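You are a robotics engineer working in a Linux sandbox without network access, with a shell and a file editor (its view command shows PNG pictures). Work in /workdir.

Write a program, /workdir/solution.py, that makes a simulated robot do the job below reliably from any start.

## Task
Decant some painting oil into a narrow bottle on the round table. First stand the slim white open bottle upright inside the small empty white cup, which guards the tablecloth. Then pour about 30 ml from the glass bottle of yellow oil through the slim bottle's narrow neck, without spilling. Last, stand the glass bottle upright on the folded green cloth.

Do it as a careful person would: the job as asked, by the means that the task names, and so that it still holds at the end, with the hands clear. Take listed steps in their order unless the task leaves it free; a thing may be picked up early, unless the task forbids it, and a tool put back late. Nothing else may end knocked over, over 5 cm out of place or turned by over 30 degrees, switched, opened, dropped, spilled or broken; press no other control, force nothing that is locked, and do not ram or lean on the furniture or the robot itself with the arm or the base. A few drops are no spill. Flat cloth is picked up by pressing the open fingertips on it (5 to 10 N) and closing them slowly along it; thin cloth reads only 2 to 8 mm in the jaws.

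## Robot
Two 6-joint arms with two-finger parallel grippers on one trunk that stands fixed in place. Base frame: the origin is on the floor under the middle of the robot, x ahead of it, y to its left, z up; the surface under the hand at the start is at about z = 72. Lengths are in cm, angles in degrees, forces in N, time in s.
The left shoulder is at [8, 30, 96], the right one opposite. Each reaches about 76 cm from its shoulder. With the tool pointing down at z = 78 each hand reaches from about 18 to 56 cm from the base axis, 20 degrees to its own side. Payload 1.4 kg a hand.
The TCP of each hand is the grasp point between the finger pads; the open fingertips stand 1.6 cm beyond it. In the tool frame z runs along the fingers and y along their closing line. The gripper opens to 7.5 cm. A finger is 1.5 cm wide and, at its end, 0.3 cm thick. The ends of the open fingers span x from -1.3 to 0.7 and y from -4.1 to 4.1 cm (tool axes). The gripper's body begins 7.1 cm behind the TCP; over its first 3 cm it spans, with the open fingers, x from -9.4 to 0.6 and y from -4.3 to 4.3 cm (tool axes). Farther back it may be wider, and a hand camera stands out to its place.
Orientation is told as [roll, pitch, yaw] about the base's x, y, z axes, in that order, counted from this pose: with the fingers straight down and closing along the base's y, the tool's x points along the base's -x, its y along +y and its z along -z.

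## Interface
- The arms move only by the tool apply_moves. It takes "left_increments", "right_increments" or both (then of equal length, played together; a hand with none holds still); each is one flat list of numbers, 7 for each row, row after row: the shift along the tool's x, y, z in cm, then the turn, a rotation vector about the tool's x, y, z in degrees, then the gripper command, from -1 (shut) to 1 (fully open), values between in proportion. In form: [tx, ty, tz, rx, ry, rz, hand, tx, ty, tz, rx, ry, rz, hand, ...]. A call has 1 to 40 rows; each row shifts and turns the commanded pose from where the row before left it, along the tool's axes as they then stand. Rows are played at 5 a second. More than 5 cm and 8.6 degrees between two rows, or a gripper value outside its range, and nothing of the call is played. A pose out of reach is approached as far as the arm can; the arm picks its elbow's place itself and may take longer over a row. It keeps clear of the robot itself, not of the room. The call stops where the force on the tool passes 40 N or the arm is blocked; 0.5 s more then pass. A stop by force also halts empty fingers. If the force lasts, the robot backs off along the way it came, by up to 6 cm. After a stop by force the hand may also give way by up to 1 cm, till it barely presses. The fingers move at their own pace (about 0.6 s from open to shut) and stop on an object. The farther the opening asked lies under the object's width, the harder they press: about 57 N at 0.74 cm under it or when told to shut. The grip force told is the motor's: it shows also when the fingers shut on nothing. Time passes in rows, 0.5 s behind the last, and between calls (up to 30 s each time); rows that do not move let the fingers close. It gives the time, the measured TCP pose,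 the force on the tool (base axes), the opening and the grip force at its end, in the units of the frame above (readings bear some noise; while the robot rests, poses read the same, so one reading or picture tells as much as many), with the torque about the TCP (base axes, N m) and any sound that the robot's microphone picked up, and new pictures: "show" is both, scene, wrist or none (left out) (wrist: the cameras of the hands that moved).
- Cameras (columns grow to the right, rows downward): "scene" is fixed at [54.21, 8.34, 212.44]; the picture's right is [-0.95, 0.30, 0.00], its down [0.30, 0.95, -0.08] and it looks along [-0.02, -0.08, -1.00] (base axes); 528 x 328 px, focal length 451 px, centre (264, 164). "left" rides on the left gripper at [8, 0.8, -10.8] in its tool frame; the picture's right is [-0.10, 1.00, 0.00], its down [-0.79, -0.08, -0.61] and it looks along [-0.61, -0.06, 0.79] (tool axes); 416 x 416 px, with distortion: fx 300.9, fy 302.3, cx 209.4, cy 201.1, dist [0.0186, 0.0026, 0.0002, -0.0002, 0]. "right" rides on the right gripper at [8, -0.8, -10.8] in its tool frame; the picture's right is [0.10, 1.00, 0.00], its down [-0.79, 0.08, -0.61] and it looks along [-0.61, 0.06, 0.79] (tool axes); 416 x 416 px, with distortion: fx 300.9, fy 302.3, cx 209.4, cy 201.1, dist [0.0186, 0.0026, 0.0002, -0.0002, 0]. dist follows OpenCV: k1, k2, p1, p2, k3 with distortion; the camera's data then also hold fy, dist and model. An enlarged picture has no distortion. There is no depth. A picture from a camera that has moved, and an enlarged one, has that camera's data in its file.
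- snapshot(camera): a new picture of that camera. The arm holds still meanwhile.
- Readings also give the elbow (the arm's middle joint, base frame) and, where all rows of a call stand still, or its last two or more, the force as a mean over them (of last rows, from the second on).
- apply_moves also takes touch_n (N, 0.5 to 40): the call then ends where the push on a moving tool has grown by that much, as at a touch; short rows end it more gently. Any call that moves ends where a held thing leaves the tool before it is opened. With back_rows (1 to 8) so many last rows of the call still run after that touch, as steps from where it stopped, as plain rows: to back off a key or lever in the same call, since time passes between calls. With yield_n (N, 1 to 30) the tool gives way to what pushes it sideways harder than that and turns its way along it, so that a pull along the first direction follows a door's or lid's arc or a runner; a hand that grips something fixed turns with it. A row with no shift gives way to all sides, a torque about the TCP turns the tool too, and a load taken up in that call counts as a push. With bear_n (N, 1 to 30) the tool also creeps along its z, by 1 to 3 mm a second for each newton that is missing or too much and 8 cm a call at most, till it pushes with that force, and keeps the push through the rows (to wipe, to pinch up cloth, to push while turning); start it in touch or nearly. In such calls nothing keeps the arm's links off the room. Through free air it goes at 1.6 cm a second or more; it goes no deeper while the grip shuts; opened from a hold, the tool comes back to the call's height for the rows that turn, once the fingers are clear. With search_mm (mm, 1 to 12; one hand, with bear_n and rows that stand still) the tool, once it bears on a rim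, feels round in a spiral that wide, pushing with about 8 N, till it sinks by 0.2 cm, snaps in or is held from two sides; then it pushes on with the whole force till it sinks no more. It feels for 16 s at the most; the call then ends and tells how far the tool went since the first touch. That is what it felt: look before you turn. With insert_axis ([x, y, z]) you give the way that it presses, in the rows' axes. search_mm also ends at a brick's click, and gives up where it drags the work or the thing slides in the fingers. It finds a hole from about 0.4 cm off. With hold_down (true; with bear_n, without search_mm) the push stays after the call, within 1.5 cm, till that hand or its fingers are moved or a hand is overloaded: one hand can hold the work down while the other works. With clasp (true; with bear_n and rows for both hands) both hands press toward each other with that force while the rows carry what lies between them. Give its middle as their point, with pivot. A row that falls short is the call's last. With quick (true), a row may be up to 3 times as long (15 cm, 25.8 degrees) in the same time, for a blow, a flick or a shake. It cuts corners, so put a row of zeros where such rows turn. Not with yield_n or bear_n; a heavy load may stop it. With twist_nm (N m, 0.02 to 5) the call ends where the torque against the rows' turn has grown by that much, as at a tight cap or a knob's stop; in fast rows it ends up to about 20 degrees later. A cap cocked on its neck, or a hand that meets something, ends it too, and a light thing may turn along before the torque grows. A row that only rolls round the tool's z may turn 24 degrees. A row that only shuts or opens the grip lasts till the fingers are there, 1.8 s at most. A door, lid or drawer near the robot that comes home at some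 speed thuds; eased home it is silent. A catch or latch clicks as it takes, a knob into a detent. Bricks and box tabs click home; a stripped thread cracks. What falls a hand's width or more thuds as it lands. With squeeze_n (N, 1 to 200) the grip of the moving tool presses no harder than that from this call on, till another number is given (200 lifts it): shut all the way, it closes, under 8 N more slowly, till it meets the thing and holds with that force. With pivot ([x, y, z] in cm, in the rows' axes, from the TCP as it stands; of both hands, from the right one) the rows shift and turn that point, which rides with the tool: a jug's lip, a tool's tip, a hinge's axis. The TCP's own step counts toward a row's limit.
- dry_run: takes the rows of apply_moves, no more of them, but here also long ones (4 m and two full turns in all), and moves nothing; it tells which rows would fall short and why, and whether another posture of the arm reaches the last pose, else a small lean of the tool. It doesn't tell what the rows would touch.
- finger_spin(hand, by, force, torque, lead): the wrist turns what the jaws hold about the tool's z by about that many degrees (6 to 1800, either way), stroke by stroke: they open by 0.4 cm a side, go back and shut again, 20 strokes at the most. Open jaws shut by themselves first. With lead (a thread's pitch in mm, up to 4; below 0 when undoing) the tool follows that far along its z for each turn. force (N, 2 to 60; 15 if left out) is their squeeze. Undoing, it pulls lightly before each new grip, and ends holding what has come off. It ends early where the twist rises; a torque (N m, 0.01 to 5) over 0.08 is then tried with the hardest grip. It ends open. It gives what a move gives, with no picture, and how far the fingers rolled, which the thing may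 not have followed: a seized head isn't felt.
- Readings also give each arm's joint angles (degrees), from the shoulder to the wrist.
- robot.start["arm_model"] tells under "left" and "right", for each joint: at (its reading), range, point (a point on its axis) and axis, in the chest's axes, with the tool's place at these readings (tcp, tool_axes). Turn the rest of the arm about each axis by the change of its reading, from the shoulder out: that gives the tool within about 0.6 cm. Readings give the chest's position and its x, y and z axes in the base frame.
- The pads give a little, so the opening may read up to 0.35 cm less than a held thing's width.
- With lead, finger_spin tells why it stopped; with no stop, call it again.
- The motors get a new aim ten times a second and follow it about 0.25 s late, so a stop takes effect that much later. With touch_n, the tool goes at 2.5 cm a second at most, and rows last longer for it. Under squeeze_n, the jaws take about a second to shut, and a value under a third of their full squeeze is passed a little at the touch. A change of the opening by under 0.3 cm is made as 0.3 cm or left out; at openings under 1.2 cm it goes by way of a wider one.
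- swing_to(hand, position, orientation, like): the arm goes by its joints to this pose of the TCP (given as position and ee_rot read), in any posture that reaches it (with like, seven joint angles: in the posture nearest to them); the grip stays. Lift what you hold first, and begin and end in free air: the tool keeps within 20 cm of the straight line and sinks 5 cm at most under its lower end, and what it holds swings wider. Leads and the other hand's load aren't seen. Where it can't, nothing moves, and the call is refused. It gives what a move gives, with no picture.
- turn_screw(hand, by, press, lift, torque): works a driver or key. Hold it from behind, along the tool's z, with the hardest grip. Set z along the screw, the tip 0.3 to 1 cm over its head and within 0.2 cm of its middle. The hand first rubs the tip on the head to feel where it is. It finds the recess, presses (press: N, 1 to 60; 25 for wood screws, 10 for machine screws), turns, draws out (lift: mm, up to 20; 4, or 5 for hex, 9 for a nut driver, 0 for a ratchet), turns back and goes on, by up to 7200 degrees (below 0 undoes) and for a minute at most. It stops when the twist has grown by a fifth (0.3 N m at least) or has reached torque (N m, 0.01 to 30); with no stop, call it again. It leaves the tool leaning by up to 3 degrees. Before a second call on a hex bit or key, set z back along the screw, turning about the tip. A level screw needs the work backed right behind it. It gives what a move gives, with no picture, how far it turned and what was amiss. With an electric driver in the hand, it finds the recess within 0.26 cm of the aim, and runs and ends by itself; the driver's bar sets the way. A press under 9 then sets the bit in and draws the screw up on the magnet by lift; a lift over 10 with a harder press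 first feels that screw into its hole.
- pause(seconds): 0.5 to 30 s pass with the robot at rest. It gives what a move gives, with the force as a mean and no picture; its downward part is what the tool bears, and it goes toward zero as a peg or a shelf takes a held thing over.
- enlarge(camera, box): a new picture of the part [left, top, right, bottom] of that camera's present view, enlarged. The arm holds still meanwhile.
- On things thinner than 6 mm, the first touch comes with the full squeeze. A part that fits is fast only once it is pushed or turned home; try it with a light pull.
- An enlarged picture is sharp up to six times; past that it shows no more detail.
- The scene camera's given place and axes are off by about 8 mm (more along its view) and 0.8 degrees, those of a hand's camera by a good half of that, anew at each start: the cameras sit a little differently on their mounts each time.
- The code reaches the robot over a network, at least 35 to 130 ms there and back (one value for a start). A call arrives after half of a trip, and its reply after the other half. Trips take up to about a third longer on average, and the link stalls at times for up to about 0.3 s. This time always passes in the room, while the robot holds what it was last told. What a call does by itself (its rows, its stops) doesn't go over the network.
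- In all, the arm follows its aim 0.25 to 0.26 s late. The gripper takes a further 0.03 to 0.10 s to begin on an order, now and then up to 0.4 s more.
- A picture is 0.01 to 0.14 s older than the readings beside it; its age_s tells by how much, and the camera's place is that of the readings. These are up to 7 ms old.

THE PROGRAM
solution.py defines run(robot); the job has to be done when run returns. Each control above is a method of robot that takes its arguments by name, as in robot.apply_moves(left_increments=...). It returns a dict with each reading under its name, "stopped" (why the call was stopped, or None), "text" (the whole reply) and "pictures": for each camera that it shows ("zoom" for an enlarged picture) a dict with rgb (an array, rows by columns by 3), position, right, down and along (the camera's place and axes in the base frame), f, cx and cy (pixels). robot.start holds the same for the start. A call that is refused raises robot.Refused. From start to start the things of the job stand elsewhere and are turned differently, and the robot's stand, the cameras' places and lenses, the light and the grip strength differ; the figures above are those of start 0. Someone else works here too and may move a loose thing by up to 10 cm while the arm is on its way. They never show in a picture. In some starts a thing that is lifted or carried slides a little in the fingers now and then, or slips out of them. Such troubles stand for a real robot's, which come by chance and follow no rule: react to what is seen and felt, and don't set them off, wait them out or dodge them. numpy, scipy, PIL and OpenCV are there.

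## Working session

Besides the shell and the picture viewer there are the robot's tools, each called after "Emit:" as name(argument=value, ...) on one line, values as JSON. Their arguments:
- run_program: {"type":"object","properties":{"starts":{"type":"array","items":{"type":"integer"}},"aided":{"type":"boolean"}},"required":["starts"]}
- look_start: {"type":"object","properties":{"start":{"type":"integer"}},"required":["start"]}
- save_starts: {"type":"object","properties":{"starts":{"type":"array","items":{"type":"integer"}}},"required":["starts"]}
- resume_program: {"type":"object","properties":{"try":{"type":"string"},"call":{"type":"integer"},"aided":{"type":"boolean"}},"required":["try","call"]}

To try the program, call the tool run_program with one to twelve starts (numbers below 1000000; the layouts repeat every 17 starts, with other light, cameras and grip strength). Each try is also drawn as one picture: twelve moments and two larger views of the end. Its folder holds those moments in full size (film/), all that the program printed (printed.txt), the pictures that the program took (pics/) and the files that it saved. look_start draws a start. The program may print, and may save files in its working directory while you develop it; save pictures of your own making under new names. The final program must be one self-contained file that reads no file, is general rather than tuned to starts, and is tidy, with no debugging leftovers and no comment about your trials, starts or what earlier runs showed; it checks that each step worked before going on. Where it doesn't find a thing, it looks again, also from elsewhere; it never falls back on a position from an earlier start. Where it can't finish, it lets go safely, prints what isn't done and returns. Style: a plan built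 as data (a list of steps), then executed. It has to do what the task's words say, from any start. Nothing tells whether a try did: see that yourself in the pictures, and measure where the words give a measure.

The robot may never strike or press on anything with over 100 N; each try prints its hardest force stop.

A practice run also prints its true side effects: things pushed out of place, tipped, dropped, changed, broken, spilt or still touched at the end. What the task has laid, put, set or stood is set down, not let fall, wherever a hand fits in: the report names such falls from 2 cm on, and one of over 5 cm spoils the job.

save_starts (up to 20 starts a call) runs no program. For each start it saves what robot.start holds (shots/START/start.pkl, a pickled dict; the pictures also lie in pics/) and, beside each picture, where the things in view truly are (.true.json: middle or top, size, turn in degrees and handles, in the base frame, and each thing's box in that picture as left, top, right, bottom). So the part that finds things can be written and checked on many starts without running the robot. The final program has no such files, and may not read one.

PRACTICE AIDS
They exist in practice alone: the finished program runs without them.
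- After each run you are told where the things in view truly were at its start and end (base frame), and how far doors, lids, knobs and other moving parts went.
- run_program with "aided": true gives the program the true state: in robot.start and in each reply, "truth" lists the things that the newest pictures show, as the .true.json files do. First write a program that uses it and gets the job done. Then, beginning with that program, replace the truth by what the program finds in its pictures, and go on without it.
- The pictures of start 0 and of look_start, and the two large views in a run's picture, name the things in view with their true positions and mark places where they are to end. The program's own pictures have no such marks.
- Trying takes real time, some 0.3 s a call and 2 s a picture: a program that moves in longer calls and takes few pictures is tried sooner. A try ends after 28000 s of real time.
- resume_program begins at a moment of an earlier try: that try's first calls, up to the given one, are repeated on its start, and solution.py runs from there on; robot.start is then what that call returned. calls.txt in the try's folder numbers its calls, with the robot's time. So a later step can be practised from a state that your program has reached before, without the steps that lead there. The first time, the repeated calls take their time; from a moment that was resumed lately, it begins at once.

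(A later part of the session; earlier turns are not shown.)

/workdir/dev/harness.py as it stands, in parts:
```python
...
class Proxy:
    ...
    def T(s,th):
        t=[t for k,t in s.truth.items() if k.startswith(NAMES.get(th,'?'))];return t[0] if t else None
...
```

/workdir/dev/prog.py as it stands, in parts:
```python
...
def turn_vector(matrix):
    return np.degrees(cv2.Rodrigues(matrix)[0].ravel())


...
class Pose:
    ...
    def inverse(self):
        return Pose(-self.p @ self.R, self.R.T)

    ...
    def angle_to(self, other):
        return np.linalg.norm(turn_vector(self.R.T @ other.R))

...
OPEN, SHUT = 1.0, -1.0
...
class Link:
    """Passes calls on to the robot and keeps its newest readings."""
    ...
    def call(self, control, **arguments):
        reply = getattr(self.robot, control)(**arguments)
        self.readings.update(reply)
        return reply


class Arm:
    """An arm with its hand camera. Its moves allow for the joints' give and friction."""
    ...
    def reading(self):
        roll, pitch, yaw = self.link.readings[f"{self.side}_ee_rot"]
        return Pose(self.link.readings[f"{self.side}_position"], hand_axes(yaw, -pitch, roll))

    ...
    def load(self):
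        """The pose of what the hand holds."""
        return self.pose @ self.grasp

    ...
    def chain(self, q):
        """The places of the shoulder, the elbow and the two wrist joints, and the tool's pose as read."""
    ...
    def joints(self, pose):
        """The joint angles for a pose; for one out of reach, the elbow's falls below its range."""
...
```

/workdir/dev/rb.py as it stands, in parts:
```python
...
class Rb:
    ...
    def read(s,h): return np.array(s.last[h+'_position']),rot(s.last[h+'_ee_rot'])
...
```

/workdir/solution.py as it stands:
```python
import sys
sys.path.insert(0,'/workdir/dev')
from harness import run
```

```bash
cd /workdir/runs; ls; cat 008_start15/solution.py | head -60; cut -c1-130 008_start15/printed.txt | sed -n 1,60p; for d in 006* 007* 009*; do echo == $d; cut -c1-130 $d/printed.txt | head -50; done
```

```text
002_start0
003_start15
004_start10
005_start15
006_start14
007_start14
008_start15
009_start15
010_start15
011_start0
011_start1
011_start17
011_start18
011_start2
011_start3
011_start4
011_start5
011_start6
011_start7
011_start8
011_start9
012_start7
013_start15
014_start15
015_start0
015_start1
015_start2
015_start3
015_start4
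015_start5
016_start0
016_start1
016_start2
016_start3
016_start4
016_start5
017_start1
018_start1
019_start0
019_start4
020_start0
020_start4
021_start11
022_start17
023_start17
024_start17
025_start105
025_start109
025_start110
025_start111
025_start112
025_start118
026_start109
026_start111
026_start112
026_start118
027_start103
027_start104
027_start107
027_start108
027_start114
027_start115
027_start116
027_start117
028_start103
028_start104
028_start107
028_start108
028_start114
028_start115
028_start116
028_start117
029_start103
import sys;sys.path.insert(0,'/workdir/dev')
from e6 import run
1  r t 1.9 err [-0.14  0.15 -0.11] q [ 9. 24. 76. 80.  0. -1.] dq [ 0.3  0.   0.3 -0.  -0.  -0. ] op 7.51
2  r t 7.2 err [ 0.37 -0.06  0.04] q [ 8. 59. 59. 65. 48. 85.] dq [-0.1  0.4 -1.  -0.1 -0.3 -0.1] op 7.51
3  r t 8.6 err [ 0.   -0.08 -0.08] q [10. 65. 65. 51. 48. 89.] dq [-0.  -0.2  0.5 -0.5 -0.3 -0.1] op 7.51
4  r t 10.6 err [-0.17 -0.07 -0.14] q [ 18.  66.  68.  38.  47. 101.] dq [-0.1  0.1  0.3 -0.   0.3 -0.2] op 7.51
5 grip r t 12.8 err [ 0.19 -0.16  0.76] F [-5.2, -2.0, 2.0] q [ 18.  66.  69.  38.  48. 101.] dq [-0.3 -0.7 -0.1  0.6  0.7 -0.4] o
   TRUE lins [49.6, 0.5, 79.2] 159.0 0 [72.0, 86.3]
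[ 0.75 -0.01 -0.67] [ 0.34  0.35 -0.12]
6 lift r t 14.8 err [-0.18  0.07 -0.34] q [ 18.  58.  67.  47.  47. 101.] dq [ 0.1  0.5  0.  -0.   0.5 -0.1] op 5.74
   TRUE lins [49.6, 0.6, 85.6] 160.0 1 [78.4, 92.8]
[ 10.  62.  58.  -8.  -5. 108.] [0, -0.3, -0.3, -0.3, 0, 0]
0 dt 0.7 gap 4.03 ang 6.3 mv 0.16 [ 0.1 -1.2 -0.8 -4.2  0.   0.5] [-3.4, -0.6, -2.6] 
1 dt 0.8 gap 4.90 ang 7.2 mv 0.11 [ 0.1 -1.6 -1.3 -4.2  0.1  0.5] [6.8, 0.9, -3.3] 
2 dt 0.8 gap 5.50 ang 7.7 mv 0.15 [ 0.1 -1.8 -1.8 -4.   0.1  0.5] [-2.4, -0.5, -3.3] 
3 dt 0.8 gap 5.89 ang 8.2 mv 0.36 [ 0.1 -2.  -1.8 -4.3 -0.1  0.5] [-5.0, -0.7, -4.2] 
4 dt 0.8 gap 6.33 ang 8.6 mv 0.33 [ 0.1 -2.3 -1.8 -4.3  0.1  0.7] [9.8, 1.2, -5.7] 
5 dt 1.3 gap 9.68 ang 14.0 mv 2.62 [ 0.2 -3.2 -2.7 -7.9  0.   1.1] [0.8, -0.3, -1.7] stopped in row 1 (right hand): the arm was bl
[ 10.  62.  58.  -8.  -5. 108.] [0, -0.6, -0.6, -0.6, 0, 0]
0 dt 0.8 gap 1.99 ang 2.4 mv 0.18 [-0.  -1.  -0.3 -1.1  0.1  0.3] [-4.4, -1.6, -2.7] 
1 dt 1.3 gap 5.99 ang 8.7 mv 2.50 [-0.  -2.3 -1.1 -5.3  0.2  0.6] [0.9, 0.9, -0.8] stopped in row 1 (right hand): the arm was bloc
[ 10.  62.  58.  -8.  -5. 108.] [0, -0.1, -0.1, -0.1, 0, 0]
0 dt 0.8 gap 3.00 ang 2.8 mv 0.17 [ 0.2 -0.8 -2.7  0.7  0.1  0.2] [14.8, 3.4, -4.2] 
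1 dt 0.8 gap 3.29 ang 3.2 mv 0.13 [ 0.1 -1.  -2.7  0.5  0.3  0.2] [4.9, 1.5, -4.8] 
2 dt 0.8 gap 3.44 ang 3.2 mv 0.10 [ 0.2 -1.  -2.9  0.7 -0.   0.3] [5.1, 0.7, -4.0] 
3 dt 0.7 gap 3.57 ang 3.5 mv 0.13 [ 0.2 -1.  -2.9  0.4 -0.1  0.2] [-8.1, -1.3, -4.3] 
4 dt 1.3 gap 6.54 ang 8.6 mv 2.72 [ 0.1 -1.8 -3.3 -3.5  0.1  0.6] [0.1, -0.4, -0.6] stopped in row 1 (right hand): the arm was blo
[ 10.  62.  58.  -8.  -5. 108.] [0, -0.6, 0, -0.6, 0, -0.5]
0 dt 0.8 gap 7.95 ang 10.4 mv 0.10 [ 0.2 -2.  -4.4 -3.9  0.   0.9] [-4.9, -1.5, -1.5] 
1 dt 0.8 gap 9.14 ang 11.4 mv 0.26 [ 0.1 -2.6 -5.2 -3.6  0.1  0.6] [11.6, 1.8, -5.2] 
2 dt 0.8 gap 9.87 ang 12.0 mv 0.23 [ 0.1 -3.2 -5.2 -3.6  0.2  0.7] [6.7, 1.2, -2.8] 
rest dt 2.0 gap 9.78 ang 11.9 mv 0.09 [ 0.1 -3.1 -5.2 -3.5  0.2  0.8] [5.3, 0.8, -5.1] 
[ 10.  72.  36.   2.  -5. 108.] [0, -0.3, -0.3, -0.3, 0, 0]
0 dt 0.8 gap 8.30 ang 10.5 mv 0.07 [ 0.1  0.3 -9.4 -1.2  0.4  1.2] [10.1, 1.4, -3.0] 
1 dt 0.9 gap 8.85 ang 11.1 mv 0.28 [ 0.   0.1 -9.6 -1.5  0.1  1.3] [1.1, -0.9, -1.6] 
2 dt 0.7 gap 9.46 ang 11.9 mv 0.15 [ 0.1 -0.2 -9.8 -1.7  0.1  1.3] [-5.6, -0.9, -3.4] 
3 dt 0.8 gap 9.47 ang 11.5 mv 0.77 [ 0.1 -0.4 -9.7 -1.2  0.1  1.3] [8.9, 1.3, -2.5] 
4 dt 1.3 gap 12.66 ang 16.9 mv 2.44 [  0.1  -1.3 -10.1  -5.3   0.1   1.7] [2.0, 0.2, -1.4] stopped in row 1 (right hand): the arm 
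[ 10.  72.  36.   2.  -5. 108.] [0, -0.6, -0.6, -0.6, 0, 0]
0 dt 0.8 gap 2.01 ang 2.4 mv 0.13 [ 0.2  1.6 -5.2  1.3  0.1  0.2] [-12.8, -1.9, -4.0] 
1 dt 0.8 gap 3.06 ang 3.3 mv 0.48 [ 0.2  0.9 -5.4  1.2  0.1  0.2] [-5.9, -0.5, -4.0] 
2 dt 0.8 gap 4.04 ang 4.1 mv 0.56 [ 0.1  0.3 -5.8  1.4  0.2  0.1] [16.0, 2.1, -4.3] 
3 dt 1.2 gap 7.77 ang 10.3 mv 2.21 [ 0.1 -0.4 -6.9 -2.9  0.2  0.6] [1.5, -0.1, -1.5] stopped in row 1 (right hand): the arm was bl
[ 10.  72.  36.   2.  -5. 108.] [0, -0.1, -0.1, -0.1, 0, 0]
0 dt 0.8 gap 2.98 ang 2.9 mv 0.23 [ 0.  -0.9 -2.2  0.3  0.5  0.1] [10.9, 1.6, -5.1] 
1 dt 0.8 gap 3.18 ang 3.0 mv 0.13 [ 0.  -0.9 -2.6  0.5  0.1  0.1] [12.7, 1.8, -3.9] 
2 dt 1.3 gap 6.28 ang 8.3 mv 2.85 [ 0.1 -1.5 -3.5 -3.3  0.2  0.4] [2.7, 0.5, -0.8] stopped in row 1 (right hand): the arm was bloc
[ 10.  72.  36.   2.  -5. 108.] [0, -0.6, 0, -0.6, 0, -0.5]
0 dt 0.8 gap 2.55 ang 2.6 mv 0.06 [ 0.2 -0.2 -2.9  0.5 -0.1 -0.2] [-4.7, -1.2, -3.8] 
1 dt 0.7 gap 3.13 ang 2.9 mv 0.41 [ 0.2 -0.8 -2.7  0.5 -0.  -0.2] [13.3, 2.4, -3.4] 
2 dt 1.0 gap 3.69 ang 3.5 mv 0.42 [ 0.2 -1.1 -2.9  0.5 -0.2  0. ] [20.1, 3.4, -4.8] 
rest dt 2.0 gap 3.63 ang 3.5 mv 0.08 [ 0.2 -0.9 -3.2  0.5 -0.2  0. ] [11.6, 2.0, -3.8] 
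== 006_start14
7 dt 0.8 gap 4.00 ang 0.3 [-0.1  5.3  1.  -6.3 -0.3 -0.3] [-5.2, 0.0, 20.8] 
8 dt 0.8 gap 4.47 ang 0.4 [-0.1  5.9  1.1 -7.2 -0.3 -0.3] [-5.7, 0.0, 22.7] 
9 dt 0.8 gap 4.95 ang 0.6 [-0.1  6.4  1.4 -8.4 -0.3 -0.3] [-5.7, -0.8, 25.1] 
10 dt 0.8 gap 5.42 ang 0.8 [-0.1  7.   1.6 -9.3 -0.3 -0.3] [-5.5, 0.3, 27.2] 
11 dt 0.8 gap 5.89 ang 1.1 [ -0.1   7.5   1.9 -10.4  -0.3  -0.3] [-5.4, 0.3, 30.4] 
12 dt 0.7 gap 6.37 ang 1.4 [ -0.1   8.1   2.1 -11.4  -0.3  -0.3] [-4.2, -0.4, 31.6] 
13 dt 0.8 gap 6.54 ang 2.0 [ -0.2   8.2   2.2 -12.4  -0.3  -0.3] [-6.0, -1.7, 33.1] 
14 dt 0.8 gap 7.01 ang 2.2 [ -0.1   8.8   2.2 -13.2  -0.3  -0.3] [-6.2, -0.8, 35.3] 
15 dt 0.8 gap 7.49 ang 2.4 [ -0.1   9.5   2.2 -14.1  -0.3  -0.3] [-5.7, 0.3, 38.1] 
16 dt 0.9 gap 8.77 ang 4.8 [ -0.2  10.8   2.3 -17.9  -0.4  -0.3] [-1.8, -0.4, 5.1] stopped in row 1 (right hand): the force on the
7 dt 0.8 gap 4.35 ang 3.4 [ 0.2  4.2  1.  -8.6 -0.1  0.3] [-8.8, 0.8, 13.6] 
8 dt 0.7 gap 4.77 ang 3.4 [ 0.2  4.8  0.9 -9.  -0.1  0.3] [-12.0, 1.3, 15.0] 
9 dt 0.8 gap 5.20 ang 3.5 [ 0.2  5.   1.4 -9.9 -0.1  0.3] [-9.1, 1.7, 15.9] 
10 dt 0.8 gap 5.64 ang 3.5 [  0.1   5.6   1.2 -10.4  -0.1   0.3] [-10.9, 1.4, 19.2] 
11 dt 0.8 gap 6.08 ang 3.6 [  0.1   6.    1.5 -11.1  -0.1   0.3] [-8.2, 1.1, 18.7] 
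12 dt 0.8 gap 6.48 ang 3.7 [  0.2   6.2   2.1 -12.   -0.1   0.3] [-9.8, 1.7, 20.5] 
13 dt 0.8 gap 6.92 ang 3.8 [  0.2   6.6   2.3 -12.7  -0.1   0.3] [-9.0, 1.3, 22.1] 
14 dt 0.8 gap 7.39 ang 3.8 [  0.1   7.2   2.3 -13.2  -0.1   0.3] [-8.6, 0.3, 22.8] 
15 dt 0.7 gap 7.85 ang 3.9 [  0.1   7.5   2.6 -14.   -0.1   0.4] [-8.3, 0.6, 24.4] 
16 dt 0.8 gap 8.29 ang 3.9 [  0.2   8.1   2.4 -14.4  -0.1   0.4] [-8.0, 0.9, 25.4] 
17 dt 0.8 gap 8.70 ang 4.0 [  0.1   8.5   2.6 -15.1  -0.1   0.3] [-7.9, 0.0, 27.2] 
18 dt 0.8 gap 9.16 ang 4.0 [  0.2   8.9   2.9 -15.8  -0.1   0.3] [-5.9, 0.6, 29.0] 
19 dt 0.8 gap 9.64 ang 4.0 [  0.1   9.2   3.5 -16.6  -0.1   0.3] [-7.0, 0.3, 30.2] 
20 dt 0.8 gap 10.04 ang 4.0 [  0.1   9.7   3.4 -17.    0.    0.3] [-6.1, 1.1, 31.1] 
21 dt 0.8 gap 10.50 ang 4.0 [  0.1  10.3   3.  -17.4   0.    0.3] [-5.9, 1.5, 32.4] 
7 dt 0.9 gap 6.83 ang 7.6 [ 0.2  4.3  3.1  0.2 -0.2  0.1] [0.8, -0.1, 1.3] stopped in row 1 (left hand): the force on the tool pas
7 dt 0.8 gap 4.54 ang 2.5 [-0.2  6.7 -1.  -3.2  0.2 -0.3] [-9.2, 1.0, 14.6] 
8 dt 0.8 gap 4.85 ang 3.5 [-0.3  6.7 -1.1 -2.1  0.4 -0.4] [-6.1, 1.5, 13.4] 
9 dt 0.8 gap 5.19 ang 4.4 [-0.4  6.8 -1.  -1.3  0.3 -0.3] [-6.5, 1.4, 11.3] 
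10 dt 0.7 gap 5.52 ang 5.2 [-0.3  6.7 -0.8 -0.7  0.3 -0.3] [-7.6, 0.9, 13.2] 
11 dt 0.8 gap 5.87 ang 5.9 [-0.3  6.8 -0.5 -0.3  0.3 -0.3] [-5.0, 0.6, 11.5] 
12 dt 0.8 gap 6.20 ang 6.7 [-0.4  6.7 -0.4  0.3  0.5 -0.3] [-7.0, 0.2, 12.7] 
13 dt 0.8 gap 6.55 ang 7.5 [-0.3  6.7 -0.2  1.   0.4 -0.4] [-5.3, 1.3, 12.1] 
14 dt 0.8 gap 6.88 ang 8.5 [-0.3  6.7 -0.2  2.1  0.5 -0.3] [-3.8, 0.6, 12.0] 
15 dt 0.8 gap 7.24 ang 9.4 [-0.3  6.7 -0.2  2.9  0.4 -0.3] [-4.2, -0.1, 11.7] 
16 dt 0.8 gap 7.61 ang 10.1 [-0.3  6.7  0.1  3.3  0.4 -0.3] [-2.9, 1.0, 10.3] 
17 dt 0.8 gap 7.98 ang 11.1 [-0.5  6.7  0.1  4.3  0.5 -0.3] [0.2, 0.7, 8.0] 
18 dt 0.8 gap 8.35 ang 11.9 [-0.3  6.7  0.2  4.9  0.4 -0.3] [-0.8, 0.4, 8.9] 
19 dt 0.7 gap 8.62 ang 12.4 [-0.3  6.6  0.7  5.2  0.4 -0.3] [-1.6, 0.6, 10.0] 
20 dt 0.8 gap 8.98 ang 13.2 [-0.4  6.7  0.7  5.8  0.4 -0.2] [1.5, -0.7, 8.3] 
21 dt 0.8 gap 9.34 ang 14.1 [-0.3  6.5  0.9  6.6  0.3 -0.2] [2.8, -0.2, 7.4] 
== 007_start14
1 0.8 0 dt 0.8 moved [ 0.01  0.01 -0.05] [-9.6, 0.8, 8.8] 
1 1.0 0 dt 0.7 moved [ 0.02  0.04 -0.08] [-9.3, 1.8, 10.1] 
1 1.2 0 dt 0.8 moved [ 0.   -0.07 -0.12] [-9.3, 1.6, 10.6] 
1 1.5 0 dt 0.8 moved [-0.01 -0.08 -0.14] [-11.3, 2.9, 11.9] 
1 2 0 dt 0.7 moved [ 0.05 -0.06 -0.18] [-7.3, 1.1, 13.2] 
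1 3 0 dt 0.8 moved [ 0.11 -0.1  -0.25] [-5.7, 0.9, 15.7] 
4 0.4 0 dt 1.6 moved [ 0.09 -0.06 -0.2 ] [-11.7, 0.4, 12.3] 
6 0.5 0 dt 1.8 moved [ 0.01  0.01 -0.27] [-2.2, -0.3, 14.9] 
12 0.4 0 dt 3.0 moved [ 0.23 -0.16 -0.48] [-9.9, 1.0, 20.6] 
1 0.8 8 dt 0.8 moved [ 0.05  0.04 -0.09] [-7.7, 1.1, 20.7] 
1 1.2 8 dt 0.8 moved [ 0.08  0.03 -0.13] [-8.1, 0.9, 20.9] 
1 1.6 8 dt 0.8 moved [ 0.11 -0.05 -0.17] [-8.2, 2.2, 22.3] 
4 0.4 8 dt 1.4 moved [ 0.15 -0.01 -0.14] [-8.9, 2.3, 21.4] 
8 0.4 8 dt 2.2 moved [ 0.3  -0.07 -0.3 ] [-6.9, 1.0, 25.6] 
1 0.8 8 dt 1.7 moved [ 0.04 -0.03 -0.07] [-6.8, 1.9, 19.4] 
== 009_start15
1  r t 1.9 err [-0.17  0.09 -0.12] q [ 9. 24. 76. 80.  0. -1.] dq [ 0.1 -0.1  0.5 -0.1  0.1  0.1] op 7.51
2  r t 7.2 err [ 0.4  -0.04  0.05] q [ 8. 59. 59. 65. 48. 85.] dq [-0.1  0.2 -0.6 -0.6 -0.2  0.1] op 7.51
3  r t 8.7 err [-0.01 -0.09 -0.03] q [10. 65. 65. 51. 48. 89.] dq [-0.1 -0.3  0.5 -0.5 -0.3 -0.2] op 7.51
4  r t 10.7 err [-0.2  -0.05 -0.08] q [ 18.  66.  68.  38.  47. 101.] dq [-0.  -0.1  0.5 -0.2  0.3 -0.2] op 7.51
5 grip r t 12.7 err [ 0.19 -0.09  0.82] F [-3.4, -0.7, 1.8] q [ 18.  66.  68.  38.  48. 100.] dq [-0.3 -0.6 -0.5  1.   0.7 -0.6] o
   TRUE lins [49.6, 0.5, 79.2] 160.0 1 [72.0, 86.4]
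[ 0.75 -0.01 -0.67] [ 0.25  0.34 -0.13]
6 lift r t 14.7 err [-0.07 -0.11 -0.35] q [ 18.  58.  67.  47.  47. 101.] dq [-0.1  0.3  0.2 -0.1  0.2 -0.1] op 5.74
   TRUE lins [49.7, 0.4, 85.6] 159.0 1 [78.4, 92.8]
a dt 1.0 gap 7.46 ang 9.3 mv 3.63 [ 0.1 -3.5 -1.1 -4.6 -0.   0.8] 
b relax dt 1.6 gap 3.70 ang 5.5 mv 4.87 [ 0.  -1.6  0.1 -3.9  0.3  0.6] 
b2 relax dt 1.8 gap 5.92 ang 7.8 mv 3.00 [ 0.1 -1.1 -3.8 -2.8  0.2  0.8] 
c slow dt 4.8 gap 6.18 ang 8.3 mv 5.72 [-0.1 -2.4 -1.3 -4.5  0.2  0.7] 
d medium dt 2.8 gap 5.03 ang 6.7 mv 9.85 [-0.  -2.4 -0.1 -4.1  0.3  0.7] 
[ 10.  72.  36.   2.  -5. 108.] [ 0 -1  0 -1  0  0]
0 dt 0.9 gap 6.56 ang 8.6 mv 0.46 [-0.1 -2.2 -2.3 -4.   0.2  0.7] 
1 dt 1.2 gap 9.49 ang 13.7 mv 2.53 [-0.2 -3.  -2.7 -7.9  0.3  1.1] stopped in row 1 (right hand): the arm w
[ 10.  72.  36.   2.  -5. 108.] [ 0 -1 -1  0  0  0]
0 dt 0.8 gap 11.27 ang 15.8 mv 2.02 [-0.1 -2.4 -5.9 -7.3  0.4  1.4] 
1 dt 0.8 gap 11.66 ang 16.0 mv 0.17 [-0.  -2.7 -5.9 -7.2  0.4  1.2] 
2 dt 0.8 gap 12.19 ang 16.5 mv 0.04 [-0.  -2.8 -6.4 -7.1  0.3  1.3] 
3 dt 0.8 gap 12.03 ang 16.3 mv 0.70 [-0.  -3.  -6.1 -7.   0.6  1.2] 
4 dt 0.8 gap 11.54 ang 15.6 mv 1.04 [-0.1 -3.2 -5.1 -7.1  0.7  1.2] 
5 dt 0.8 gap 12.09 ang 16.3 mv 0.07 [-0.  -3.3 -5.5 -7.3  0.7  1.3] 
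6 dt 0.7 gap 11.89 ang 16.1 mv 0.74 [-0.  -3.5 -4.9 -7.5  0.7  1.2] 
[ 10.  25. 105. -22.  -5. 108.] [ 0. -1. -1. -1.  0.  0.]
0 dt 0.8 gap 9.09 ang 16.7 mv 0.53 [ -0.4  -4.3   0.9 -13.1   0.8   1.2] 
1 dt 0.8 gap 9.35 ang 17.0 mv 0.32 [ -0.2  -4.5   1.  -13.2   0.4   1.2] 
2 dt 0.8 gap 9.53 ang 17.2 mv 0.44 [ -0.2  -4.8   1.1 -13.3   0.7   1.2] 
3 dt 0.7 gap 9.68 ang 17.4 mv 0.48 [ -0.3  -5.    1.3 -13.5   0.7   1.4] 
4 dt 0.8 gap 10.14 ang 18.0 mv 0.18 [ -0.2  -5.3   1.2 -13.7   0.6   1.3] 
5 dt 0.8 gap 10.18 ang 18.0 mv 0.57 [ -0.2  -5.5   1.4 -13.7   0.7   1.3] 
6 dt 0.9 gap 10.14 ang 17.7 mv 0.62 [ -0.2  -5.5   1.4 -13.4   0.6   1.4] 
[ 10.  72.  36.   2.  -5. 108.] [ 0. -1. -1. -1.  0.  0.]
0 dt 0.9 gap 11.60 ang 15.8 mv 3.05 [-0.2 -2.4 -6.5 -6.7  0.7  1.3] 
1 dt 0.7 gap 11.86 ang 16.2 mv 0.38 [-0.2 -2.5 -6.6 -6.9  0.7  1.3] 
2 dt 0.8 gap 12.21 ang 16.6 mv 0.30 [-0.2 -2.9 -6.3 -7.2  0.8  1.4] 
3 dt 0.8 gap 12.38 ang 16.6 mv 0.47 [-0.2 -2.8 -6.7 -6.9  0.8  1.3] 
4 dt 0.8 gap 12.54 ang 16.6 mv 0.48 [-0.2 -3.1 -6.6 -6.8  0.6  1.3] 
5 dt 0.8 gap 11.79 ang 16.1 mv 1.40 [-0.2 -3.  -5.5 -7.4  0.7  1.4] 
6 dt 0.8 gap 11.99 ang 16.3 mv 0.45 [-0.3 -3.2 -5.5 -7.5  0.8  1.3] 
```

```bash
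cd /workdir/runs; sed -n 71,96p 028_start103/calls.txt | tr '\n' ';'; echo; sed -n 56,67p 029_start103/calls.txt | tr '\n' ';'; cat ../dev/e6.py; ls ../dev
```

```text
71 173.9 s enlarge;72 176.0 s apply_moves;73 176.0 s snapshot;74 176.6 s enlarge;75 178.7 s apply_moves;76 178.7 s snapshot;77 179.3 s enlarge;78 181.4 s apply_moves;79 181.4 s snapshot;80 182.0 s enlarge;81 183.6 s apply_moves;82 183.7 s snapshot;83 184.3 s enlarge;84 186.0 s apply_moves;85 186.0 s snapshot;86 186.7 s enlarge;87 188.1 s apply_moves;88 188.1 s snapshot;89 188.8 s enlarge;90 189.1 s snapshot;91 190.9 s apply_moves;92 191.0 s snapshot;93 191.4 s enlarge;94 193.3 s apply_moves;95 195.6 s apply_moves;96 198.6 s apply_moves;
56 122.0 s apply_moves;57 122.1 s snapshot;58 124.3 s enlarge;59 126.5 s apply_moves;60 126.5 s snapshot;61 127.0 s enlarge;62 128.8 s apply_moves;63 128.9 s snapshot;64 129.2 s enlarge;65 131.2 s apply_moves;66 133.8 s apply_moves;67 136.6 s apply_moves;from rb import *
import e4
def run(robot):
    b=Rc(robot);h='right';k=b.k[h]
    g,Rg=e4.oil_pick(b);b.quiet=True
    def raw(c,tag,**kw):
        t0=b.last['clock'];p0=b.read(h)[0]
        r=b.path(h,[k.fk(x) for x in c],**kw);p,R=k.fk(c[-1]);pm,Rm=b.read(h)
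        print(tag,'dt %.1f'%(r['clock']-t0),'gap %.2f'%np.linalg.norm(p-pm),'ang %.1f'%np.linalg.norm(logr(Rm.T@R)),'mv %.2f'%np.linalg.norm(pm-p0),(c[-1]-b.qread(h)).round(1),(r['stopped'] or '')[:40])
        return r['stopped']
    def reset(q0):
        if b.last['stopped']:
            p,R=k.fk(b.qread(h)-[0,3,3,7,0,0]);b.last=robot.swing_to(hand=h,position=[float(x) for x in p],orientation=[float(x) for x in ee(R)]);b.cmd[h]=(p,R)
        b.q[h]=b.qread(h);b.joint(h,*k.fk(q0-[0,2,2,2,0,0]),step=3);b.joint(h,*k.fk(q0),step=3)
        if b.last['stopped']: print('stopped in approach')
        return k.ik(*b.cmd[h])[0]
    U=np.array([0,-1,-1,-1,0,0.])
    q0=np.array([10,72,36,2,-5,108.])
    c=reset(q0);raw([c+1.5*U,c+3*U],'a')
    c=reset(q0);raw([c+1.5*U,c+3*U,c+3*U,c+2*U],'b relax')
    c=reset(q0);raw([c+1.5*U,c+3*U,c+3*U,c+3*U,c+3*U,c+2*U],'b2 relax')
    c=reset(q0);raw([c+(1.2+.15*i)*U for i in range(20)]+[c+3*U],'c slow')
    c=reset(q0);raw([c+(1.2+.5*i)*U for i in range(10)]+[c+4.7*U],'d medium')
    for q0,V in((q0,[0,-1,0,-1,0,0]),(q0,[0,-1,-1,0,0,0]),(np.array([10,25,105,-22,-5,108.]),U),(q0,U)):
        c=reset(q0);V=np.array(V);c=c+V;print(q0,V)
        for i in range(7):
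            c=c+.25*V
            if raw([c],i): break
__pycache__
brief.py
build.sh
draw.py
e1.py
e2.py
e3.py
e4.py
e5.py
e6.py
e7.py
ed.py
fr.py
grid.py
gset.py
gz.py
harness.py
kin.py
m.png
m1.png
mont.py
multi.py
ov0.png
ov1.png
ov2.png
overview.py
parts
parts_v1
prog.py
prog_v1.py
rb.py
rect.py
replay.py
scan.py
show.py
sim.py
stub.py
t_arm.py
t_band.py
t_cloth.py
t_clut.py
t_col.py
t_col2.py
t_col3.py
t_crop.py
t_fing.py
t_g2.py
t_g3.py
t_g4.py
t_g5.py
t_g6.py
t_g7.py
t_g8.py
t_gauge.py
t_harness.py
t_level.py
t_mount.py
t_pour.py
t_put.py
t_reach.py
t_replay.py
t_scene.py
t_strip.py
t_z.py
vol.py
zoom.py
```

```bash
cd /workdir/dev; cat > e8.py <<'E'
import pickle,prog
from prog import *
np.set_printoptions(suppress=True,linewidth=220,precision=2)
class Lab:
    def __init__(s,robot,gap):
        st=pickle.load(open('/workdir/shots/0/start.pkl','rb'))
        class R: start=st
        s.link=Link(R);s.a=a=Arm(s.link,'right');s.link.robot=robot;s.link.readings.update(robot.start);a.grip=SHUT
        s.c=s.q+gap;a.command=a.chain(s.c)[1]
    @property
    def q(s): return s.a.joints(s.a.reading)
    def ftgap(s):
        a,q,r=s.a,s.q,s.link.readings;F,T=np.array(r['right_ft_force']),np.array(r['right_ft_torque']);tau=[]
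        for d in np.eye(6)/2:
            A,B=a.chain(q+d)[1],a.chain(q-d)[1];tau.append(F@np.degrees(A.p-B.p)/100+T@turn_vector(A.R@B.R.T))
        return -np.degrees(np.array(tau)/a.STIFFNESS)
    def raw(s,cs,tag='',quiet=False,**kw):
        a=s.a;rows=[];p0=a.reading.p;t0=s.link.readings['clock']
        for c in cs:
            pose=a.chain(c)[1];st,a.command=a.command.inverse()@pose,pose;rows+=[*st.p,*turn_vector(st.R),-1.0]
        s.c=np.array(cs[-1]);r=s.link.call('apply_moves',right_increments=[float(x) for x in rows],show='none',**kw)
        if not quiet or r['stopped']:
            print(tag,'dt %.1f gap %.2f ang %.1f mv %.2f'%(r['clock']-t0,np.linalg.norm(a.command.p-a.reading.p),a.command.angle_to(a.reading),np.linalg.norm(a.reading.p-p0)),(s.c-s.q).round(1)[1:],'ft',s.ftgap().round(1)[1:4],'|F| %.1f'%np.linalg.norm(r['right_ft_force']),(r['stopped'] or '')[28:60])
        return r['stopped']
    def resync(s,off=0):
        s.link.call('pause',seconds=1.0);s.c=s.q+s.ftgap()+off;s.a.command=s.a.chain(s.c)[1];print('resync',(s.c-s.q).round(1))
    def goto(s,q0):
        """from above, so that friction bears the load"""
        up=q0+[0,-2.6,-2.1,-5.2,0,0];n=int(np.abs(up-s.c).max()/1.0)+1;low=q0+[0,-0.5,-0.5,-3.4,0.3,0.5]
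        s.raw(list(np.linspace(s.c,up+[0,-1,-1,-1,0,0],n+1)[1:])+list(np.linspace(up,low,5)),'goto')
def run(robot):
    L=Lab(robot,np.array([-0.1,-2.0,-0.4,-4.1,0.4,0.5]));print(L.q.round(1),L.ftgap());q0=L.q+[0,-5,0,0,0,0]
    for name,V,kw in(('plain',[0,-.15,-.07,-.1,0,0],{}),('quick',[0,-.3,-.14,-.2,0,0],dict(quick=True)),('touch',[0,-.3,-.14,-.2,0,0],dict(touch_n=40)),('yield',[0,-.3,-.14,-.2,0,0],dict(yield_n=30))):
        L.goto(q0);print(name)
        for i in range(22 if name=='plain' else 12):
            if L.raw([L.c+V],i,**kw): L.resync();break
E
printf 'import sys\nsys.path.insert(0,"/workdir/dev")\nfrom e8 import run\n' > ../solution.py
```

```text
(no output)
```

Emit:
resume_program(try="029_start103", call=62)

```text
start 103: the program ran to its end; ended at 162 s after 25 calls; force stops 0; side effects: oil bottle tipped; oil bottle is still touched; oil bottle does not stay where it was left; picture: runs/030_start103/film.png
truly, at the start (base frame, cm): empty varnish bottle middle [61.9, 24.3, 79.5], turned 75.0 degrees; mixing cup top [56.1, 16.1, 72.4], turned 48.0 degrees; linseed oil bottle middle [40.6, -0.8, 79.1], turned -131.0 degrees; folded cleaning cloth middle [53.7, -14.2, 73.0], turned -89.0 degrees; water tub middle [50.3, -41.3, 78.2], turned -153.0 degrees; mixing cup middle [56.1, 16.1, 75.5], turned 48.0 degrees; paint tube middle [65.2, -30.9, 72.7], turned 130.0 degrees; paint tube middle [66.8, -32.6, 72.7], turned 130.0 degrees; tube cap middle [68.8, -27.8, 73.1], turned 130.0 degrees; paint tube middle [68.4, -34.3, 72.7], turned 130.0 degrees; white bottle cap middle [33.9, 1.4, 73.1], turned -135.0 degrees; narrow white paintbrush middle [72.8, 28.8, 79.2], turned -157.0 degrees; tube cap middle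 [70.4, -29.6, 73.1], turned 130.0 degrees; paint tube middle [69.7, -36.3, 72.7], turned 130.0 degrees; tube cap middle [72.0, -31.3, 73.1], turned 130.0 degrees; red brush pot middle [73.8, 30.3, 77.0], turned -135.0 degrees
truly, at the end (base frame, cm): empty varnish bottle middle [56.8, 16.1, 79.9], turned 34.0 degrees; linseed oil bottle middle [63.9, 13.8, 92.2], turned -125.0 degrees; folded cleaning cloth middle [53.7, -14.2, 73.0], turned -89.0 degrees; mixing cup middle [56.1, 16.1, 75.5], turned 48.0 degrees; black round paintbrush middle [77.6, 26.1, 84.4], turned -153.0 degrees; orange bottle cap middle [65.8, 4.9, 73.2], turned -135.0 degrees; narrow white paintbrush middle [72.8, 28.8, 79.2], turned -157.0 degrees; capped round paintbrush middle [79.0, 27.6, 85.7], turned -147.0 degrees; fine round paintbrush middle [77.9, 27.2, 83.2], turned -130.0 degrees; wide white paintbrush middle [75.8, 28.8, 79.3], turned -138.0 degrees; brown round paintbrush middle [78.3, 27.6, 82.8], turned -130.0 degrees; red brush pot middle [73.8, 30.3, 77.0], turned -135.0 degrees; orange round paintbrush middle [79.1, 29.7, 84.0], turned -142.0 degrees; dark putty eraser middle [79.6, 14.8, 72.9]; white bottle cap middle [33.9, 1.4, 73.1], turned -135.0 degrees; charcoal box middle [84.7, -11.8, 73.0], turned -123.0 degrees
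truly, parts that move: charcoal box tray slides from 0 (shut) to 82 (open) mm: 0 at the start, 0 to 0 on the way, 0 at the end; white box lid turns from 0 (shut) to 170 (open) degrees: -0 at the start, -0 to -0 on the way, -0 at the end
[ 35.2  65.4  60.2 -15.9  -2.3  99.2] [-0.39 -1.92 -0.99 -3.97  0.01  0.53]
goto dt 3.1 gap 3.11 ang 5.1 mv 5.58 [-0.6 -1.1 -3.4  0.3  0.8] ft [-0.5 -0.3 -1.3] |F| 1.2 
plain
0 dt 0.8 gap 3.61 ang 5.8 mv 0.22 [-0.8 -1.1 -3.8  0.2  0.8] ft [-1.1 -1.  -3.6] |F| 3.6 
1 dt 0.7 gap 3.98 ang 6.3 mv 0.10 [-0.9 -1.3 -3.9  0.3  0.8] ft [-0.4 -0.5 -2. ] |F| 2.5 
2 dt 0.9 gap 4.23 ang 6.6 mv 0.05 [-1.  -1.4 -4.   0.3  0.7] ft [-1.2 -1.1 -4. ] |F| 3.8 
3 dt 0.7 gap 4.49 ang 6.9 mv 0.04 [-1.2 -1.4 -4.2  0.3  0.8] ft [-1.8 -1.4 -5.6] |F| 4.3 
4 dt 1.0 gap 4.83 ang 7.2 mv 0.05 [-1.4 -1.5 -4.3  0.3  0.8] ft [-0.4 -0.8 -3.3] |F| 5.0 
5 dt 0.7 gap 4.96 ang 7.4 mv 0.16 [-1.5 -1.4 -4.4  0.2  0.8] ft [-2.  -2.1 -7.7] |F| 8.9 
6 dt 0.8 gap 5.11 ang 7.6 mv 0.14 [-1.7 -1.2 -4.7  0.2  0.8] ft [-1.7 -1.6 -6.2] |F| 5.6 
7 dt 1.2 gap 8.29 ang 13.2 mv 2.90 [-2.4 -1.8 -8.9  0.2  1.1] ft [-0.3 -0.1 -0.1] |F| 1.3 ): the arm was blocked; the comm
resync [ 0.3 -1.2 -0.6 -2.4  0.9  0.1]
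goto dt 3.1 gap 3.42 ang 4.6 mv 2.78 [-1.2 -1.3 -1.8  1.2  0.7] ft [-0.8 -0.4 -1.5] |F| 2.1 
quick
0 dt 0.8 gap 4.02 ang 5.4 mv 0.04 [-1.4 -1.5 -2.2  1.3  0.8] ft [-1.2 -1.  -3.6] |F| 3.1 
1 dt 1.3 gap 7.61 ang 11.4 mv 3.06 [-2.4 -2.1 -6.7  1.4  1.1] ft [-0.8 -0.4 -1.4] |F| 2.1 ): the arm was blocked; the comm
resync [ 0.2 -1.  -0.5 -1.8  0.7 -0. ]
goto dt 3.0 gap 2.49 ang 3.2 mv 4.05 [-1.  -0.8 -1.2  1.   0.5] ft [ 0.5 -0.3 -0.7] |F| 6.8 
touch
0 dt 0.8 gap 3.22 ang 4.1 mv 0.20 [-1.3 -1.  -1.6  1.1  0.4] ft [-0.8 -0.8 -3. ] |F| 2.9 
1 dt 0.8 gap 3.74 ang 4.7 mv 0.05 [-1.6 -1.1 -1.9  1.   0.3] ft [-1.6 -0.8 -3.5] |F| 4.0 
2 dt 1.2 gap 7.32 ang 10.7 mv 3.05 [-2.7 -1.4 -6.4  1.   0.7] ft [-0.6 -0.3 -1. ] |F| 1.9 ): the arm was blocked; the comm
resync [-0.3 -0.5 -0.2 -0.6 -0.5 -0.4]
goto dt 2.9 gap 0.99 ang 1.4 mv 4.69 [ 0.1 -1.2 -0.3  0.1  0.2] ft [-0.6 -0.2 -0.7] |F| 2.6 
yield
0 dt 0.8 gap 1.51 ang 2.0 mv 0.04 [-0.1 -1.2 -0.6  0.1  0.2] ft [-1.  -0.7 -2.7] |F| 2.1 
1 dt 0.7 gap 2.05 ang 2.6 mv 0.04 [-0.4 -1.5 -0.8  0.1  0.2] ft [-1.7 -1.3 -4.6] |F| 3.8 
2 dt 0.8 gap 2.69 ang 3.2 mv 0.07 [-0.7 -1.8 -0.7  0.1  0.2] ft [-1.5 -0.7 -3.2] |F| 4.6 
3 dt 1.2 gap 6.45 ang 9.4 mv 3.19 [-1.7 -2.4 -5.2  0.3  0.5] ft [-0.4 -0.3 -0.9] |F| 0.9 ): the arm was blocked; the comm
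resync [ 0.3 -0.6 -0.3 -1.2  0.9 -0.2]
```

```bash
cd /workdir/dev; python - <<'E'
s=open('e8.py').read()
s=s[:s.index('def run(robot)')]+'''def run(robot):
    L=Lab(robot,np.array([-0.1,-2.0,-0.4,-4.1,0.4,0.5]));q0=L.q+[0,-5,0,0,0,0]
    for name,V,n in(('j4',[0,0,0,-.22,0,0],12),('j23',[0,-.25,-.1,0,0,0],13),('j2',[0,-.3,0,0,0,0],10)):
        L.goto(q0);print(name)
        for i in range(n):
            if L.raw([L.c+V],i,quiet=i<3): return
'''
s=s.replace("'ft',s.ftgap().round(1)[1:4],","")
open('e8.py','w').write(s)
E
```

```text
(no output)
```

Emit:
resume_program(try="029_start103", call=62)

```text
start 103: the program ran to its end; ended at 141 s after 13 calls; force stops 0; side effects: oil bottle tipped; oil bottle is still touched; oil bottle does not stay where it was left; picture: runs/031_start103/film.png
truly, at the start (base frame, cm): empty varnish bottle middle [61.9, 24.3, 79.5], turned 75.0 degrees; mixing cup top [56.1, 16.1, 72.4], turned 48.0 degrees; linseed oil bottle middle [40.6, -0.8, 79.1], turned -131.0 degrees; folded cleaning cloth middle [53.7, -14.2, 73.0], turned -89.0 degrees; water tub middle [50.3, -41.3, 78.2], turned -153.0 degrees; mixing cup middle [56.1, 16.1, 75.5], turned 48.0 degrees; paint tube middle [65.2, -30.9, 72.7], turned 130.0 degrees; paint tube middle [66.8, -32.6, 72.7], turned 130.0 degrees; tube cap middle [68.8, -27.8, 73.1], turned 130.0 degrees; paint tube middle [68.4, -34.3, 72.7], turned 130.0 degrees; white bottle cap middle [33.9, 1.4, 73.1], turned -135.0 degrees; narrow white paintbrush middle [72.8, 28.8, 79.2], turned -157.0 degrees; tube cap middle [70.4, -29.6, 73.1], turned 130.0 degrees; paint tube middle [69.7, -36.3, 72.7], turned 130.0 degrees; tube cap middle [72.0, -31.3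, 73.1], turned 130.0 degrees; red brush pot middle [73.8, 30.3, 77.0], turned -135.0 degrees
truly, at the end (base frame, cm): empty varnish bottle middle [56.8, 16.1, 79.9], turned 34.0 degrees; mixing cup top [56.1, 16.1, 72.4], turned 48.0 degrees; linseed oil bottle middle [63.6, 13.5, 90.2], turned -126.0 degrees; folded cleaning cloth middle [53.7, -14.2, 73.0], turned -89.0 degrees; mixing cup middle [56.1, 16.1, 75.5], turned 48.0 degrees; orange bottle cap middle [65.8, 4.9, 73.2], turned -135.0 degrees; black round paintbrush middle [77.6, 26.1, 84.4], turned -153.0 degrees; narrow white paintbrush middle [72.8, 28.8, 79.2], turned -157.0 degrees; fine round paintbrush middle [77.9, 27.2, 83.2], turned -130.0 degrees; capped round paintbrush middle [79.0, 27.6, 85.7], turned -147.0 degrees; wide white paintbrush middle [75.8, 28.8, 79.3], turned -138.0 degrees; brown round paintbrush middle [78.3, 27.6, 82.8], turned -130.0 degrees; orange round paintbrush middle [79.1, 29.7, 84.0], turned -142.0 degrees; dark putty eraser middle [79.6, 14.8, 72.9]; red brush pot middle [73.8, 30.3, 77.0], turned -135.0 degrees; white bottle cap middle [33.9, 1.4, 73.1], turned -135.0 degrees
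goto dt 3.0 gap 3.03 ang 5.1 mv 5.66 [-0.5 -1.  -3.5  0.2  0.7] |F| 0.9 
j4
3 dt 0.7 gap 3.71 ang 6.3 mv 0.02 [-0.6 -1.3 -4.3  0.2  0.7] |F| 4.8 
4 dt 0.8 gap 3.98 ang 6.6 mv 0.19 [-0.8 -1.3 -4.5  0.2  0.7] |F| 9.0 
5 dt 0.7 gap 4.08 ang 6.8 mv 0.02 [-0.8 -1.3 -4.7  0.2  0.7] |F| 6.0 
6 dt 0.8 gap 4.15 ang 7.0 mv 0.06 [-0.8 -1.2 -5.   0.2  0.7] |F| 6.3 
7 dt 0.7 gap 4.07 ang 6.8 mv 0.18 [-0.8 -1.3 -4.6  0.3  0.7] |F| 2.9 
8 dt 0.8 gap 4.18 ang 7.0 mv 0.02 [-0.8 -1.2 -4.8  0.3  0.7] |F| 9.8 
9 dt 0.7 gap 4.28 ang 7.0 mv 0.02 [-0.9 -1.3 -4.7  0.2  0.7] |F| 5.3 
10 dt 0.8 gap 4.35 ang 7.2 mv 0.02 [-0.9 -1.2 -5.   0.3  0.7] |F| 5.5 
11 dt 1.2 gap 7.35 ang 12.6 mv 2.92 [-1.6 -1.6 -9.3  0.2  1. ] |F| 1.1 ): the arm was blocked; the comm
```

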